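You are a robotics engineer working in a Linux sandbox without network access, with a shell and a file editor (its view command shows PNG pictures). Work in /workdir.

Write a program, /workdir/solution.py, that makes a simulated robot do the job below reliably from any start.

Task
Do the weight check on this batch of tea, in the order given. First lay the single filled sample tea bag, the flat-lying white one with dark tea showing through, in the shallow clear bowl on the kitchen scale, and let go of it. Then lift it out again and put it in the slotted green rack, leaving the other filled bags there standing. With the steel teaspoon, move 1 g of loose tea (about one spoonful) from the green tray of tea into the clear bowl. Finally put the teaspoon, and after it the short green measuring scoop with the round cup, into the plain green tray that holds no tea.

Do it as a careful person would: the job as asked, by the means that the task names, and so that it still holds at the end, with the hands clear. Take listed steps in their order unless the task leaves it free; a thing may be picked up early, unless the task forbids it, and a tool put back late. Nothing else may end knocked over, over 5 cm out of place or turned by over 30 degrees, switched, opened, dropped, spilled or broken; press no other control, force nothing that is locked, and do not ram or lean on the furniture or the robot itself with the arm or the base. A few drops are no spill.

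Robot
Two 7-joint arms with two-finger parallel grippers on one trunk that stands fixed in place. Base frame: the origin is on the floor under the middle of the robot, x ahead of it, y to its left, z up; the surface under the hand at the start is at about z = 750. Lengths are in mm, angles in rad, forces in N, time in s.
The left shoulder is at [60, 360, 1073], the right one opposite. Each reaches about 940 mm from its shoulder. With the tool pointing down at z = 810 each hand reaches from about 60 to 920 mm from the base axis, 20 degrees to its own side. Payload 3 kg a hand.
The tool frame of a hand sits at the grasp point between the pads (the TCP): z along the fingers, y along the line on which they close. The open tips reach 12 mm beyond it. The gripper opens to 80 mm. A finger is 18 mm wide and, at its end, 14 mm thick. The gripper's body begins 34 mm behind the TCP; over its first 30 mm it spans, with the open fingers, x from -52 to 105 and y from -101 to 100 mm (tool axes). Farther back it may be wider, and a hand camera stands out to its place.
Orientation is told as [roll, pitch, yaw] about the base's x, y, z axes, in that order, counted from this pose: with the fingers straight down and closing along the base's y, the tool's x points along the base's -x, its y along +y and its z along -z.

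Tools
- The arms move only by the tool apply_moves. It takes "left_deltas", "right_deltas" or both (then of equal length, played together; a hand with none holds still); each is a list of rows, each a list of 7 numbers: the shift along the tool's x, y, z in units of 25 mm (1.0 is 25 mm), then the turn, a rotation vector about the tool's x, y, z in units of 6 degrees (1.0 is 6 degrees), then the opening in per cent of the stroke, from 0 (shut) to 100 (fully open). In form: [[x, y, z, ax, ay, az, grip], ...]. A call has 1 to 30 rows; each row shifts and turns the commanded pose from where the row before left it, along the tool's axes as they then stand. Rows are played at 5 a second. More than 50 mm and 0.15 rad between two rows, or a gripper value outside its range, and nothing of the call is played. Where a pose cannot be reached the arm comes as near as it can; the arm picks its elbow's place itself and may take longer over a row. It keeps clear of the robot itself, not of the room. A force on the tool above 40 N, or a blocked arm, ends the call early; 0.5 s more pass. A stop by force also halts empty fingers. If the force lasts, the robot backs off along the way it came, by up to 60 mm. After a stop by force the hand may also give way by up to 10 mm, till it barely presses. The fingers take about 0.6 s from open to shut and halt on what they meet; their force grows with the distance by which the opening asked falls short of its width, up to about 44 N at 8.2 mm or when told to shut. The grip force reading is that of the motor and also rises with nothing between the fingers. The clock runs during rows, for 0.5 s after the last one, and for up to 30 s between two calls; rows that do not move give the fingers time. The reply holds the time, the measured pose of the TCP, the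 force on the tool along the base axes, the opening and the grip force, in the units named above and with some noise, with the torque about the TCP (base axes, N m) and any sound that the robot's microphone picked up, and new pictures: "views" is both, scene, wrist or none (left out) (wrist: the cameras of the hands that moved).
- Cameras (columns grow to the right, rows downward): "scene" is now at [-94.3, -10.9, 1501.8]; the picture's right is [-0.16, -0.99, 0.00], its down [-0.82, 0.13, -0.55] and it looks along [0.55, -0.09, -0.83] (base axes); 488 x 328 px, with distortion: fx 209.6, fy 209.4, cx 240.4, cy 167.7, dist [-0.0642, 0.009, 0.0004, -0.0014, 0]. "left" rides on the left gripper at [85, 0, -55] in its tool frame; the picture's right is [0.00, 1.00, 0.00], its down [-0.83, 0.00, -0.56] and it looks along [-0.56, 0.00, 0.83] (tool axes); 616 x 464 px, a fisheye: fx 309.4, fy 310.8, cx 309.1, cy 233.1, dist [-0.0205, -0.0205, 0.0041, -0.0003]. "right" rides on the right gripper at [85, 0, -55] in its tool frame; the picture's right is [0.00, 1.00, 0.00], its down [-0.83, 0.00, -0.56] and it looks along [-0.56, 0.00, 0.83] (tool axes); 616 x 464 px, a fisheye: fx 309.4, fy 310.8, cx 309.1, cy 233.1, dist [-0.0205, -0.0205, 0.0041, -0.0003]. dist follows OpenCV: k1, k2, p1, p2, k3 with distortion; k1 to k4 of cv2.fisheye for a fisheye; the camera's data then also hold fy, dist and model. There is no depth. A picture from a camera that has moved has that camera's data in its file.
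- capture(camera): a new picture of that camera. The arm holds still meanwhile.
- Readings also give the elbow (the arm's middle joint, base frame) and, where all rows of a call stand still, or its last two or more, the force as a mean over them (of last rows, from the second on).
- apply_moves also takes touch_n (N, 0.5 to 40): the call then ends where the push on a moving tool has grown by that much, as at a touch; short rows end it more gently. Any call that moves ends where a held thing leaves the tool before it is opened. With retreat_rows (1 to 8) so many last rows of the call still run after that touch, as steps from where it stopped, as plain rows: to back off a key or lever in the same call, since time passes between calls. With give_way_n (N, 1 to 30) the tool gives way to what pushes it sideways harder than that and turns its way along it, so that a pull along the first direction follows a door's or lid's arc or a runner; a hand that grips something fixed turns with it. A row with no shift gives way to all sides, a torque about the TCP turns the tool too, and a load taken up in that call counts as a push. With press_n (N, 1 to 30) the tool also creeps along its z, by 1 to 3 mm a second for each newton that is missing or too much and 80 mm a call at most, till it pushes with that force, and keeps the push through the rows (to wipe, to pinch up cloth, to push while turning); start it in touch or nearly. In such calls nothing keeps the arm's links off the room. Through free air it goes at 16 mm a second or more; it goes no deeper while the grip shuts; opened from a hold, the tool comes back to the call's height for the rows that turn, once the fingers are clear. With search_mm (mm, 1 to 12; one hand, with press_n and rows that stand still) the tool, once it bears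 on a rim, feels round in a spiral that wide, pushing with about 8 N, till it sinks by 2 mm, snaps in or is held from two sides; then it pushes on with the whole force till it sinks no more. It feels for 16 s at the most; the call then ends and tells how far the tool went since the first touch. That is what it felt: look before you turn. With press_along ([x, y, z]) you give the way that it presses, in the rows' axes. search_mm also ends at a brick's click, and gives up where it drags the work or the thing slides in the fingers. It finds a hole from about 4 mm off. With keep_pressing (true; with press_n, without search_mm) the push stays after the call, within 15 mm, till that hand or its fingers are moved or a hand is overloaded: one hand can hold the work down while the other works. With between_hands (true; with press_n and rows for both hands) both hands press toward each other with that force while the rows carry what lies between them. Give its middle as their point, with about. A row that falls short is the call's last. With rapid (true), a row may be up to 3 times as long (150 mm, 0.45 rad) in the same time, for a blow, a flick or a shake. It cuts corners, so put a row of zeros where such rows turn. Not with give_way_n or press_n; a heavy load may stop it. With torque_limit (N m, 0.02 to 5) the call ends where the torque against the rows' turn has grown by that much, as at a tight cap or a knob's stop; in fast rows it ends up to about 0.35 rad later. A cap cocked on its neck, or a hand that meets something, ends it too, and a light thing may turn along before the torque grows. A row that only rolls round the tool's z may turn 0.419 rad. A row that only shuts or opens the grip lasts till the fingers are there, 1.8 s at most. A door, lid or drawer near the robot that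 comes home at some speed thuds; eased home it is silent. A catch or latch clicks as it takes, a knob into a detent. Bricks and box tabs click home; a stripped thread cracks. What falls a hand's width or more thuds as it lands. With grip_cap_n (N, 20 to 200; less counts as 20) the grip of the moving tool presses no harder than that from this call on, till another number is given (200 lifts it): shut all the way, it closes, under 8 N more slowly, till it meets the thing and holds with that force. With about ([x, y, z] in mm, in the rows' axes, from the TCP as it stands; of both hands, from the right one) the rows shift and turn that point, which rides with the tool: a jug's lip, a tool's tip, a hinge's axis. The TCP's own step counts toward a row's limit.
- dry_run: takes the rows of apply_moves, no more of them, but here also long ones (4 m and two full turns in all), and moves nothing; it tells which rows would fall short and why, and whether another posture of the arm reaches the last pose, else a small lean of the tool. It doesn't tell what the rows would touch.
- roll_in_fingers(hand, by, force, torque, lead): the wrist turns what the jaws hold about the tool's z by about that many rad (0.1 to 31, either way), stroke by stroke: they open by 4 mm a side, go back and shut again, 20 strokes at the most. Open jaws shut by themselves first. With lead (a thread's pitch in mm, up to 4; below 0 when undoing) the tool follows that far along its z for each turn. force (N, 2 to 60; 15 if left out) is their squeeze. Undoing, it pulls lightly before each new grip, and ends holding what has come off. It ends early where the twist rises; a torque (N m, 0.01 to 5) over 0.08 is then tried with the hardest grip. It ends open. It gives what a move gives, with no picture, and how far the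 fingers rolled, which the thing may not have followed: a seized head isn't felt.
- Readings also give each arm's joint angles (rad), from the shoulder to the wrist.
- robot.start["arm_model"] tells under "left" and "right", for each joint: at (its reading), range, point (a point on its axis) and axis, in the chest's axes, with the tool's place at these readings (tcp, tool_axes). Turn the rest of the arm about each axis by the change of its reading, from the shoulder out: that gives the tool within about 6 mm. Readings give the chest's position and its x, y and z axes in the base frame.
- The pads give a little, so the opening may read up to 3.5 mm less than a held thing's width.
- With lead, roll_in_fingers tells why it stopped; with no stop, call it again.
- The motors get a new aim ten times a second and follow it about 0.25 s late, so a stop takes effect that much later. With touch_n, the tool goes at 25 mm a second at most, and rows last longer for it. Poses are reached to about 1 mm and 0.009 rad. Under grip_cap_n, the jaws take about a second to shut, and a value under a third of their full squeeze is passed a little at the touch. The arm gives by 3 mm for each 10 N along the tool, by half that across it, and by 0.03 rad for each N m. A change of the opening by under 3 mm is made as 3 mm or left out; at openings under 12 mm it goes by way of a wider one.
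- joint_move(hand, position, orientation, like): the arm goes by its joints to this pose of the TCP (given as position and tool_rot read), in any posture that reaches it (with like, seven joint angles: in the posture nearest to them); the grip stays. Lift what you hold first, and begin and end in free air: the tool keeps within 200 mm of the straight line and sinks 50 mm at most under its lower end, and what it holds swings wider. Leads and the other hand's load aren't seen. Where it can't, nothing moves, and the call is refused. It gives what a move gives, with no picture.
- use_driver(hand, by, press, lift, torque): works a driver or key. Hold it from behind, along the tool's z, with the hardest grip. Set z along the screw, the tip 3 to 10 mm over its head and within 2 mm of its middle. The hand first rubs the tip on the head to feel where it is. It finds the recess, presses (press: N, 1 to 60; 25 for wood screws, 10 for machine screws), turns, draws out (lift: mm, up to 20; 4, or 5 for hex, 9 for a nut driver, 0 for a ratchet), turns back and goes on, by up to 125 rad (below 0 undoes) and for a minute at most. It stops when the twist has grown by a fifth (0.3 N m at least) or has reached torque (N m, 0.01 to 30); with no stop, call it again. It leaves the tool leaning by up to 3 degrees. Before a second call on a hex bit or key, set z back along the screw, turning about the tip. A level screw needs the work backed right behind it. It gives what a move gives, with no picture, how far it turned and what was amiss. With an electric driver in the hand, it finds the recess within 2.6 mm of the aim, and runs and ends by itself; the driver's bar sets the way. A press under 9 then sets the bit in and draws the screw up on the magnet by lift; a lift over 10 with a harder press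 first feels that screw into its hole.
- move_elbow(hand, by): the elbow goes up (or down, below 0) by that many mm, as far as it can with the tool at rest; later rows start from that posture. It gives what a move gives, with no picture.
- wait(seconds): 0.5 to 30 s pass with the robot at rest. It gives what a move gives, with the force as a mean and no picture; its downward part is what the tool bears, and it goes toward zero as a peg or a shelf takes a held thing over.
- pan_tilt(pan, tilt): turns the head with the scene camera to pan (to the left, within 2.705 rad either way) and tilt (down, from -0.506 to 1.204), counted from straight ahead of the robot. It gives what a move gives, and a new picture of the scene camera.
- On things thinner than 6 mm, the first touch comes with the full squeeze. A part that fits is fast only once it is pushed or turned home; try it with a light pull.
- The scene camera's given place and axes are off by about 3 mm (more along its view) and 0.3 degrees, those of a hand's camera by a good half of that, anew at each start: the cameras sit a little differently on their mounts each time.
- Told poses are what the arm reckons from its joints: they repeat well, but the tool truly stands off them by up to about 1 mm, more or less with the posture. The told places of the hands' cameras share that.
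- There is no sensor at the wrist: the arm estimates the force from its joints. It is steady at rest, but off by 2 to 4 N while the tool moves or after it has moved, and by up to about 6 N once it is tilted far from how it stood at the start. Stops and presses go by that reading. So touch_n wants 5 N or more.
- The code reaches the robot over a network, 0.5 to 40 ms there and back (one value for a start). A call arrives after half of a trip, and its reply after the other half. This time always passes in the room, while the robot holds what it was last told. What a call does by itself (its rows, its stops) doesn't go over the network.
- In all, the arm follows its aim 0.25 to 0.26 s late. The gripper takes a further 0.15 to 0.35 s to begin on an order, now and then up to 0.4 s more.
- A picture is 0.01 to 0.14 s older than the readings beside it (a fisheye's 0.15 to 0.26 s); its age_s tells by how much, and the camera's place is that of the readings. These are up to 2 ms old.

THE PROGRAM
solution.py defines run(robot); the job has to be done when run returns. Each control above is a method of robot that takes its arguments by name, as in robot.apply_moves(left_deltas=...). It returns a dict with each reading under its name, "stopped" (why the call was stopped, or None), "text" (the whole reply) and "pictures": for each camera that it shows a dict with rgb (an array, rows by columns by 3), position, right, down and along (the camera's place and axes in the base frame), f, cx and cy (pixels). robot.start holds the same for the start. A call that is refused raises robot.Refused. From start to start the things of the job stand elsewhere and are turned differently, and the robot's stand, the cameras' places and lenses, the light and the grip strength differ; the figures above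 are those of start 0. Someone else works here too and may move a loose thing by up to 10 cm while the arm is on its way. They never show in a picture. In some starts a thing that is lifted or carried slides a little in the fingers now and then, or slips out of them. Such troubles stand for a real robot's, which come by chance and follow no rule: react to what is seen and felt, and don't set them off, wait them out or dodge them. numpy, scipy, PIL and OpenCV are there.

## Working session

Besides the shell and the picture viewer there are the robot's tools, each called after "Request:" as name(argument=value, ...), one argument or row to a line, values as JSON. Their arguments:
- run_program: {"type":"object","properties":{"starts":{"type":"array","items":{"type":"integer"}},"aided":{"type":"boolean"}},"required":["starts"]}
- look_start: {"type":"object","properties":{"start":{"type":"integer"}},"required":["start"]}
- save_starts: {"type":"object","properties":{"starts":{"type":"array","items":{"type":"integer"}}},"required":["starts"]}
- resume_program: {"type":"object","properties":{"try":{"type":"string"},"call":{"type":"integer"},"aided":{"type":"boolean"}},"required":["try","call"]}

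Start 0 reads:
t: 0.0
left_position: [583.7, 125.5, 1065.3]
left_tool_rot: [-0.002, -0.002, 0.0]
left_force: [0.0, 0.0, 0.0]
left_ft_torque: [0.0, 0.0, 0.0]
left_opening: 80.1
left_finger_force: 0.0
left_joint angles: [0.319, 0.082, 0.103, 1.981, -0.009, 1.075, 0.428]
left_elbow: [159.8, 317.8, 1381.0]
right_position: [614.5, -289.0, 1030.9]
right_tool_rot: [0.0, 0.0, 0.0]
right_force: [0.0, 0.0, 0.0]
right_ft_torque: [0.0, 0.0, 0.0]
right_opening: 80.1
right_finger_force: 0.1
right_joint angles: [0.098, 0.073, 0.031, 2.086, -0.003, 0.983, 0.129]
right_elbow: [165.0, -347.0, 1382.2]
chest position: [-0.0, 0.0, 1073.0]
chest axes: [[1.0, 0.0, 0.0], [0.0, 1.0, 0.0], [0.0, 0.0, 1.0]]
head pan, tilt: [-0.157, 0.986]
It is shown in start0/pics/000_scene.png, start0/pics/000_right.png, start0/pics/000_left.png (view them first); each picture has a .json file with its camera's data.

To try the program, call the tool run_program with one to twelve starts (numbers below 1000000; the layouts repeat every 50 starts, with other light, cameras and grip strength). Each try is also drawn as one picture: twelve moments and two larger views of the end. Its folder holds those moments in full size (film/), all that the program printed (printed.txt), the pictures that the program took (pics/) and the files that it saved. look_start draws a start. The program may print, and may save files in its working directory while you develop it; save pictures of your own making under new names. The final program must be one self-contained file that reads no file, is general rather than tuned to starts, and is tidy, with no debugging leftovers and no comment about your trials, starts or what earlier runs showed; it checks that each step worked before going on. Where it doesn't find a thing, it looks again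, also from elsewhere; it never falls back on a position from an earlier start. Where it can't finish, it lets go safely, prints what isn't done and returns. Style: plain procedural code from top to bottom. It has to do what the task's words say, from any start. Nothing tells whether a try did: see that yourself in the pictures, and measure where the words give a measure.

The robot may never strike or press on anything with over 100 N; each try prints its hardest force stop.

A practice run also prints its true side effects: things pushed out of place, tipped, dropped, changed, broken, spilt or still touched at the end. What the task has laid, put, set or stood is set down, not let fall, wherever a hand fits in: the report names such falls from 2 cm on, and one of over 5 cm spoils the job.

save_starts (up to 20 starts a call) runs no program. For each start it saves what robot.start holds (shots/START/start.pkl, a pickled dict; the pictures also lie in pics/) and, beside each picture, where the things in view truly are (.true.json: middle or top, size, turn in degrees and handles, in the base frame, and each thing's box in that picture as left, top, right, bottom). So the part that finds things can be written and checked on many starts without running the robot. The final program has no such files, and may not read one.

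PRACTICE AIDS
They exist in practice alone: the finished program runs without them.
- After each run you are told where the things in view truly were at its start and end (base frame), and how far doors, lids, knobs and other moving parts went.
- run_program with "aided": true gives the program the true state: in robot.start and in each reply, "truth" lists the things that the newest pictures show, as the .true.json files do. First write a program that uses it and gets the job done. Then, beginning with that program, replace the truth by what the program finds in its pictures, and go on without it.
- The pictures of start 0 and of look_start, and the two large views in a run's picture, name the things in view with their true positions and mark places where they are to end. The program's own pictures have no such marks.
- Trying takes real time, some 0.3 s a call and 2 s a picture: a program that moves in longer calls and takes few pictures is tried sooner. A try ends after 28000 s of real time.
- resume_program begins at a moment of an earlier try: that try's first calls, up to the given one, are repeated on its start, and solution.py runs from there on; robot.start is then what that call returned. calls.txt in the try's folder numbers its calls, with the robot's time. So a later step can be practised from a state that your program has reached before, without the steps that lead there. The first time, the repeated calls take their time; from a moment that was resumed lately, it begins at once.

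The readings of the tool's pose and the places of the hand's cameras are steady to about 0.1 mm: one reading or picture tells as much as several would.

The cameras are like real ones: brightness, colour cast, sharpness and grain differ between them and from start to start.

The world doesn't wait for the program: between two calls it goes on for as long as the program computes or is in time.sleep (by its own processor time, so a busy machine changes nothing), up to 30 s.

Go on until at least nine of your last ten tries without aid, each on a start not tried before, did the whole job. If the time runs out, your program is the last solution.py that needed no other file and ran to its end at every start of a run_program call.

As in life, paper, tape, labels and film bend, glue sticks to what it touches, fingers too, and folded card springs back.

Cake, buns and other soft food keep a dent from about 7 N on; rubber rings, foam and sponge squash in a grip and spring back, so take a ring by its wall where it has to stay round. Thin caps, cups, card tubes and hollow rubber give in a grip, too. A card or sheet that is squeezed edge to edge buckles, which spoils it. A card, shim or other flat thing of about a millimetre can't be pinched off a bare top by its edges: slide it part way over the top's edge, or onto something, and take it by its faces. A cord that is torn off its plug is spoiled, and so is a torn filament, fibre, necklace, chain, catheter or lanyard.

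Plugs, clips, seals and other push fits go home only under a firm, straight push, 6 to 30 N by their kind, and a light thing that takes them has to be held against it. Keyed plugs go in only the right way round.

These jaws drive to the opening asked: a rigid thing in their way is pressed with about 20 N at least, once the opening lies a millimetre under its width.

```bash
cd /workdir; ls -laR . | head -60; cat start0/pics/*.json; nproc; free -g; python3 -c "import cv2, numpy, scipy; print(cv2.__version__, numpy.__version__, scipy.__version__)"; pip list 2>/dev/null
```

```text
.:
total 16
drwxr-xr-x  4 agent agent 4096 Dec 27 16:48 .
drwxr-xr-x 22 root  root  4096 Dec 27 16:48 ..
drwxr-xr-x  2 agent agent 4096 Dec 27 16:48 pics
drwxr-xr-x  3 agent agent 4096 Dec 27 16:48 start0

./pics:
total 8
drwxr-xr-x 2 agent agent 4096 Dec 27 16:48 .
drwxr-xr-x 4 agent agent 4096 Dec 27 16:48 ..

./start0:
total 12
drwxr-xr-x 3 agent agent 4096 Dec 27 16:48 .
drwxr-xr-x 4 agent agent 4096 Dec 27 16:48 ..
drwxr-xr-x 2 agent agent 4096 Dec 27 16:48 pics

./start0/pics:
total 1136
drwxr-xr-x 2 agent agent   4096 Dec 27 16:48 .
drwxr-xr-x 3 agent agent   4096 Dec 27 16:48 ..
-rw-r--r-- 1 agent agent    273 Jan  1  1970 000_left.json
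-rw-r--r-- 1 agent agent 436090 Jan  1  1970 000_left.png
-rw-r--r-- 1 agent agent    272 Jan  1  1970 000_right.json
-rw-r--r-- 1 agent agent 460084 Jan  1  1970 000_right.png
-rw-r--r-- 1 agent agent    275 Jan  1  1970 000_scene.json
-rw-r--r-- 1 agent agent 240096 Jan  1  1970 000_scene.png
{"position": [497.9, 126.1, 1119.1], "right": [0.0018, 1.0, -0.0006], "down": [0.8255, -0.0012, 0.5644], "along": [0.5644, -0.0015, -0.8255], "f": 309.4, "cx": 309.1, "cy": 233.1, "fy": 310.8, "dist": [-0.0205, -0.0205, 0.0041, -0.0003], "model": "fisheye", "age_s": 0.245}{"position": [528.5, -288.9, 1085.1], "right": [0.0017, 1.0, 0.0006], "down": [0.8259, -0.0017, 0.5639], "along": [0.5639, -0.0005, -0.8259], "f": 309.4, "cx": 309.1, "cy": 233.1, "fy": 310.8, "dist": [-0.0205, -0.0205, 0.0041, -0.0003], "model": "fisheye", "age_s": 0.25}{"position": [-94.3, -10.9, 1501.8], "right": [-0.1556, -0.9878, 0.0], "down": [-0.8238, 0.1297, -0.5519], "along": [0.5452, -0.0859, -0.8339], "f": 209.6, "cx": 240.4, "cy": 167.7, "fy": 209.4, "dist": [-0.0642, 0.009, 0.0004, -0.0014, 0], "model": "radial", "age_s": 0.038}2
               total        used        free      shared  buff/cache   available
Mem:               3           0           3           0           0           3
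Swap:              0           0           0
4.12.0 2.3.5 1.16.1
```

View /workdir/start0/pics/000_scene.png

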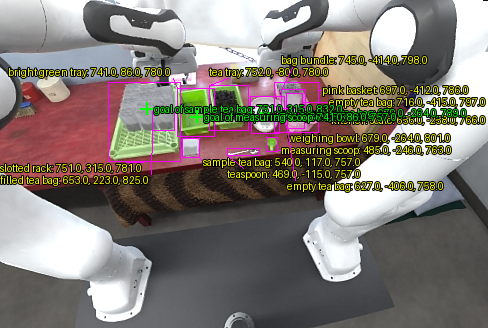

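View /workdir/start0/pics/000_right.png

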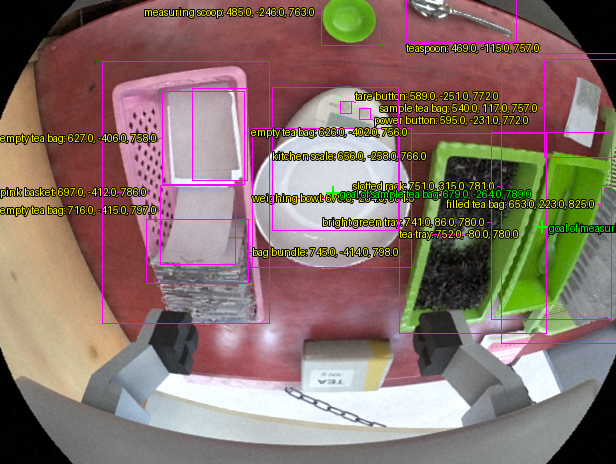

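View /workdir/start0/pics/000_left.png

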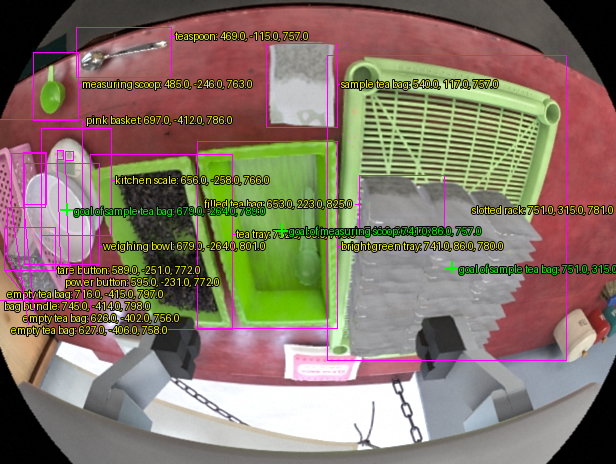

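Request:
save_starts(
  starts=[0,1,2,3,4,5,6,7,8,9,10,11,12,13,14,15,16,17,18,19],
)

```text
shots/0: start.pkl, pics/000_scene.true.json, pics/000_right.true.json, pics/000_left.true.json
shots/1: start.pkl, pics/000_scene.true.json, pics/000_right.true.json, pics/000_left.true.json
shots/2: start.pkl, pics/000_scene.true.json, pics/000_right.true.json, pics/000_left.true.json
shots/3: start.pkl, pics/000_scene.true.json, pics/000_right.true.json, pics/000_left.true.json
shots/4: start.pkl, pics/000_scene.true.json, pics/000_right.true.json, pics/000_left.true.json
shots/5: start.pkl, pics/000_scene.true.json, pics/000_right.true.json, pics/000_left.true.json
shots/6: start.pkl, pics/000_scene.true.json, pics/000_right.true.json, pics/000_left.true.json
shots/7: start.pkl, pics/000_scene.true.json, pics/000_right.true.json, pics/000_left.true.json
shots/8: start.pkl, pics/000_scene.true.json, pics/000_right.true.json, pics/000_left.true.json
shots/9: start.pkl, pics/000_scene.true.json, pics/000_right.true.json, pics/000_left.true.json
shots/10: start.pkl, pics/000_scene.true.json, pics/000_right.true.json, pics/000_left.true.json
shots/11: start.pkl, pics/000_scene.true.json, pics/000_right.true.json, pics/000_left.true.json
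shots/12: start.pkl, pics/000_scene.true.json, pics/000_right.true.json, pics/000_left.true.json
shots/13: start.pkl, pics/000_scene.true.json, pics/000_right.true.json, pics/000_left.true.json
shots/14: start.pkl, pics/000_scene.true.json, pics/000_right.true.json, pics/000_left.true.json
shots/15: start.pkl, pics/000_scene.true.json, pics/000_right.true.json, pics/000_left.true.json
shots/16: start.pkl, pics/000_scene.true.json, pics/000_right.true.json, pics/000_left.true.json
shots/17: start.pkl, pics/000_scene.true.json, pics/000_right.true.json, pics/000_left.true.json
shots/18: start.pkl, pics/000_scene.true.json, pics/000_right.true.json, pics/000_left.true.json
shots/19: start.pkl, pics/000_scene.true.json, pics/000_right.true.json, pics/000_left.true.json
```

```bash
cd /workdir; ls -R shots/0; cat shots/0/pics/000_scene.true.json; echo; python3 -c "
import pickle
s=pickle.load(open('shots/0/start.pkl','rb'))
for k,v in s.items():
    if k=='pictures':
        for c,p in v.items(): print(c,{a:(b if a!='rgb' else b.shape) for a,b in p.items()})
    else: print(k,v)
"
```

```text
shots/0:
pics
start.pkl

shots/0/pics:
000_left.json
000_left.png
000_left.true.json
000_right.json
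000_right.png
000_right.true.json
000_scene.json
000_scene.png
000_scene.true.json
{"time_s": 0.0, "things": [{"name": "sample tea bag", "centre": [540.0, 117.0, 757.0], "size": [72.0, 16.0, 100.0], "yaw": -90.0, "tilt": 93, "foot_top_z": [746.0, 768.0], "box": [182, 138, 199, 157]}, {"name": "weighing bowl", "centre": [679.0, -264.0, 801.0], "size": [159.0, 159.0, 38.0], "yaw": -90.0, "tilt": 0, "foot_top_z": [782.0, 820.0], "box": [250, 96, 284, 121]}, {"name": "slotted rack", "centre": [751.0, 315.0, 781.0], "size": [302.0, 494.0, 63.0], "yaw": -90.0, "tilt": 0, "foot_top_z": [750.0, 813.0], "box": [108, 82, 180, 161]}, {"name": "teaspoon", "centre": [469.0, -115.0, 757.0], "size": [140.0, 29.0, 14.0], "yaw": -93.0, "tilt": 0, "foot_top_z": [750.0, 764.0], "handles": [[470.0, -96.0, 757.0]], "box": [227, 148, 259, 155]}, {"name": "tea tray", "centre": [752.0, -80.0, 780.0], "size": [155.0, 289.0, 60.0], "yaw": -88.0, "tilt": 0, "foot_top_z": [750.0, 810.0], "box": [209, 85, 248, 130]}, {"name": "bright green tray", "centre": [741.0, 86.0, 780.0], "size": [155.0, 289.0, 60.0], "yaw": -87.0, "tilt": 0, "foot_top_z": [750.0, 810.0], "box": [177, 88, 214, 136]}, {"name": "measuring scoop", "centre": [485.0, -246.0, 763.0], "size": [74.0, 51.0, 25.0], "yaw": 167.0, "tilt": 0, "foot_top_z": [750.0, 775.0], "box": [266, 137, 277, 151]}, {"name": "tare button", "centre": [589.0, -251.0, 772.0], "handles": [[589.0, -251.0, 774.0]], "moves": "slides", "axis": [0.12, -0.03, -0.99], "now": -0.0, "shut_open": [0.0, 2.0]}, {"name": "power button", "centre": [595.0, -231.0, 772.0], "handles": [[595.0, -231.0, 774.0]], "moves": "slides", "axis": [0.12, -0.03, -0.99], "now": -0.0, "shut_open": [0.0, 2.0]}, {"name": "kitchen scale", "centre": [656.0, -258.0, 766.0], "size": [136.0, 176.0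, 32.0], "yaw": -105.0, "tilt": 0, "foot_top_z": [750.0, 782.0], "box": [251, 106, 279, 133]}, {"name": "empty tea bag", "centre": [716.0, -415.0, 797.0], "corners": [[733.0, -379.0, 844.0], [688.0, -377.0, 754.0], [684.0, -451.0, 754.0], [732.0, -454.0, 843.0]], "top_z": 844.0, "box": [286, 93, 302, 114]}, {"name": "filled tea bag", "centre": [653.0, 223.0, 825.0], "size": [72.0, 16.0, 100.0], "yaw": -89.0, "tilt": 0, "foot_top_z": [775.0, 875.0], "box": [152, 111, 174, 130]}, {"name": "pink basket", "centre": [697.0, -412.0, 786.0], "size": [136.0, 312.0, 73.0], "yaw": -91.0, "tilt": 0, "foot_top_z": [750.0, 823.0], "box": [274, 82, 318, 132]}, {"name": "bag bundle", "centre": [745.0, -414.0, 798.0], "size": [100.0, 24.0, 88.0], "yaw": -91.0, "tilt": 0, "foot_top_z": [754.0, 842.0], "box": [281, 89, 305, 108]}, {"name": "empty tea bag", "centre": [626.0, -402.0, 756.0], "corners": [[678.0, -437.0, 757.0], [674.0, -362.0, 757.0], [570.0, -367.0, 756.0], [574.0, -442.0, 756.0]], "top_z": 758.0}, {"name": "empty tea bag", "centre": [627.0, -406.0, 758.0], "corners": [[676.0, -445.0, 759.0], [677.0, -370.0, 759.0], [573.0, -368.0, 757.0], [573.0, -443.0, 758.0]], "top_z": 760.0, "box": [287, 113, 304, 128]}]}
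stopped None
text t: 0.0
left_position: [583.7, 125.5, 1065.3]
left_tool_rot: [-0.002, -0.002, 0.0]
left_force: [0.0, 0.0, 0.0]
left_ft_torque: [0.0, 0.0, 0.0]
left_opening: 80.1
left_finger_force: 0.0
left_joint angles: [0.319, 0.082, 0.103, 1.981, -0.009, 1.075, 0.428]
left_elbow: [159.8, 317.8, 1381.0]
right_position: [614.5, -289.0, 1030.9]
right_tool_rot: [0.0, 0.0, 0.0]
right_force: [0.0, 0.0, 0.0]
right_ft_torque: [0.0, 0.0, 0.0]
right_opening: 80.1
right_finger_force: 0.1
right_joint angles: [0.098, 0.073, 0.031, 2.086, -0.003, 0.983, 0.129]
right_elbow: [165.0, -347.0, 1382.2]
chest position: [-0.0, 0.0, 1073.0]
chest axes: [[1.0, 0.0, 0.0], [0.0, 1.0, 0.0], [0.0, 0.0, 1.0]]
head pan, tilt: [-0.157, 0.986]
t 0.0
left_position [583.7, 125.5, 1065.3]
left_tool_rot [-0.002, -0.002, 0.0]
left_force [0.0, 0.0, 0.0]
left_ft_torque [0.0, 0.0, 0.0]
left_opening 80.1
left_finger_force 0.0
left_joint angles [0.319, 0.082, 0.103, 1.981, -0.009, 1.075, 0.428]
left_elbow [159.8, 317.8, 1381.0]
right_position [614.5, -289.0, 1030.9]
right_tool_rot [0.0, 0.0, 0.0]
right_force [0.0, 0.0, 0.0]
right_ft_torque [0.0, 0.0, 0.0]
right_opening 80.1
right_finger_force 0.1
right_joint angles [0.098, 0.073, 0.031, 2.086, -0.003, 0.983, 0.129]
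right_elbow [165.0, -347.0, 1382.2]
chest position [-0.0, 0.0, 1073.0]
chest axes [[1.0, 0.0, 0.0], [0.0, 1.0, 0.0], [0.0, 0.0, 1.0]]
head pan, tilt [-0.157, 0.986]
scene {'position': array([ -94.3,  -10.9, 1501.8]), 'right': array([-0.1556, -0.9878,  0.    ]), 'down': array([-0.8238,  0.1297, -0.5519]), 'along': array([ 0.5452, -0.0859, -0.8339]), 'f': 209.6, 'cx': 240.4, 'cy': 167.7, 'fy': 209.4, 'dist': array([-0.0642,  0.009 ,  0.0004, -0.0014,  0.    ]), 'model': 'radial', 'age_s': 0.038, 'rgb': (328, 488, 3)}
right {'position': array([ 528.5, -288.9, 1085.1]), 'right': array([1.7e-03, 1.0e+00, 6.0e-04]), 'down': array([ 0.8259, -0.0017,  0.5639]), 'along': array([ 5.639e-01, -5.000e-04, -8.259e-01]), 'f': 309.4, 'cx': 309.1, 'cy': 233.1, 'fy': 310.8, 'dist': array([-0.0205, -0.0205,  0.0041, -0.0003]), 'model': 'fisheye', 'age_s': 0.25, 'rgb': (464, 616, 3)}
left {'position': array([ 497.9,  126.1, 1119.1]), 'right': array([ 1.8e-03,  1.0e+00, -6.0e-04]), 'down': array([ 0.8255, -0.0012,  0.5644]), 'along': array([ 0.5644, -0.0015, -0.8255]), 'f': 309.4, 'cx': 309.1, 'cy': 233.1, 'fy': 310.8, 'dist': array([-0.0205, -0.0205,  0.0041, -0.0003]), 'model': 'fisheye', 'age_s': 0.245, 'rgb': (464, 616, 3)}
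arm_model {'left': {'at': [0.32027, 0.0829, 0.10315, 1.98165, -0.00908, 1.076, 0.42708], 'range': [[-2.86234, 2.86234], [-1.72788, 1.72788], [-2.86234, 2.86234], [0.10472, 3.03687], [-2.86234, 2.86234], [-0.57596, 3.12414], [-3.64774, 2.07694]], 'point': [[60.0, 360.0, 0.0], [60.0, 360.0, 0.0], [84.8, 351.8, 314.9], [159.8, 318.0, 308.1], [503.4, 162.2, 199.0], [503.4, 162.2, 199.0], [583.6, 125.6, 92.1]], 'axis': [[0.0, 0.0, -1.0], [0.3148, 0.9492, 0.0], [-0.0786, 0.0261, -0.9966], [0.4106, 0.9118, -0.0085], [-0.8015, 0.3654, 0.4734], [0.4145, 0.91, -0.0005], [-0.0013, 0.0011, 1.0]], 'slides': [False, False, False, False, False, False, False], 'tcp': [583.8, 125.5, -7.9], 'tool_axes': [[-1.0, 0.0004, -0.0013], [0.0004, 1.0, -0.0011], [0.0013, -0.0011, -1.0]]}, 'right': {'at': [0.09687, 0.07348, 0.03107, 2.08497, -0.00262, 0.98279, 0.12985], 'range': [[-2.86234, 2.86234], [-1.72788, 1.72788], [-2.86234, 2.86234], [0.10472, 3.03687], [-2.86234, 2.86234], [-0.57596, 3.12414], [-3.64774, 2.07694]], 'point': [[60.0, -360.0, 0.0], [60.0, -360.0, 0.0], [83.1, -357.8, 315.1], [164.7, -347.2, 309.1], [527.0, -300.3, 164.9], [527.0, -300.3, 164.9], [614.3, -288.9, 57.9]], 'axis': [[0.0, 0.0, 1.0], [-0.0968, 0.9953, 0.0], [0.0731, 0.0071, 0.9973], [-0.1276, 0.9918, 0.0023], [0.8253, 0.1075, -0.5543], [-0.1291, 0.9916, 0.0], [0.0005, 0.0001, -1.0]], 'slides': [False, False, False, False, False, False, False], 'tcp': [614.4, -288.9, -42.1], 'tool_axes': [[-1.0, 0.0003, -0.0005], [0.0003, 1.0, 0.0001], [0.0005, 0.0001, -1.0]]}}
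```

```bash
cd /workdir; mkdir -p tools view; cat > tools/dump.py <<'E'
import json,sys,pickle
for s in range(int(sys.argv[1]),int(sys.argv[2])):
    th={}
    for c in ['scene','left','right']:
        for t in json.load(open(f'shots/{s}/pics/000_{c}.true.json'))['things']:
            th.setdefault((t['name'],tuple(t['centre'])),t)
    st=pickle.load(open(f'shots/{s}/start.pkl','rb'))
    print('== start',s,st['left_position'],st['left_tool_rot'],st['right_position'],st['right_tool_rot'],st['head pan, tilt'],st['chest position'], st['scene']['position'])
    for (n,c),t in sorted(th.items()):
        if n in('empty tea bag','bag bundle','power button'):continue
        print('  ',n,c,t.get('size'),t.get('yaw'),t.get('tilt'),t.get('foot_top_z'),t.get('handles',''))
E
python3 tools/dump.py 0 20
```

```text
Traceback (most recent call last):
  File "/workdir/tools/dump.py", line 8, in <module>
    print('== start',s,st['left_position'],st['left_tool_rot'],st['right_position'],st['right_tool_rot'],st['head pan, tilt'],st['chest position'], st['scene']['position'])
                                                                                                                                                    ~~^^^^^^^^^
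KeyError: 'scene'
```

```bash
cd /workdir; cat > tools/mont.py <<'E'
import sys,cv2,numpy as np
def mont(files,out,cols,scale=1.0):
    ims=[cv2.imread(f) for f in files]
    h=max(i.shape[0] for i in ims);w=max(i.shape[1] for i in ims)
    rows=(len(ims)+cols-1)//cols
    M=np.zeros((rows*h,cols*w,3),np.uint8)
    for k,i in enumerate(ims):
        i=i.copy();cv2.putText(i,files[k][-28:],(4,14),0,0.45,(0,255,255),1)
        M[k//cols*h:k//cols*h+i.shape[0],k%cols*w:k%cols*w+i.shape[1]]=i
    if scale!=1: M=cv2.resize(M,None,fx=scale,fy=scale,interpolation=cv2.INTER_AREA if scale<1 else cv2.INTER_CUBIC)
    cv2.imwrite(out,M)
if __name__=='__main__':
    mont(sys.argv[4:],sys.argv[1],int(sys.argv[2]),float(sys.argv[3]))
E
python3 tools/mont.py view/a.png 3 1 $(for s in 0 1 2; do echo shots/$s/pics/000_scene.png shots/$s/pics/000_left.png shots/$s/pics/000_right.png; done)
```

```text
(no output)
```

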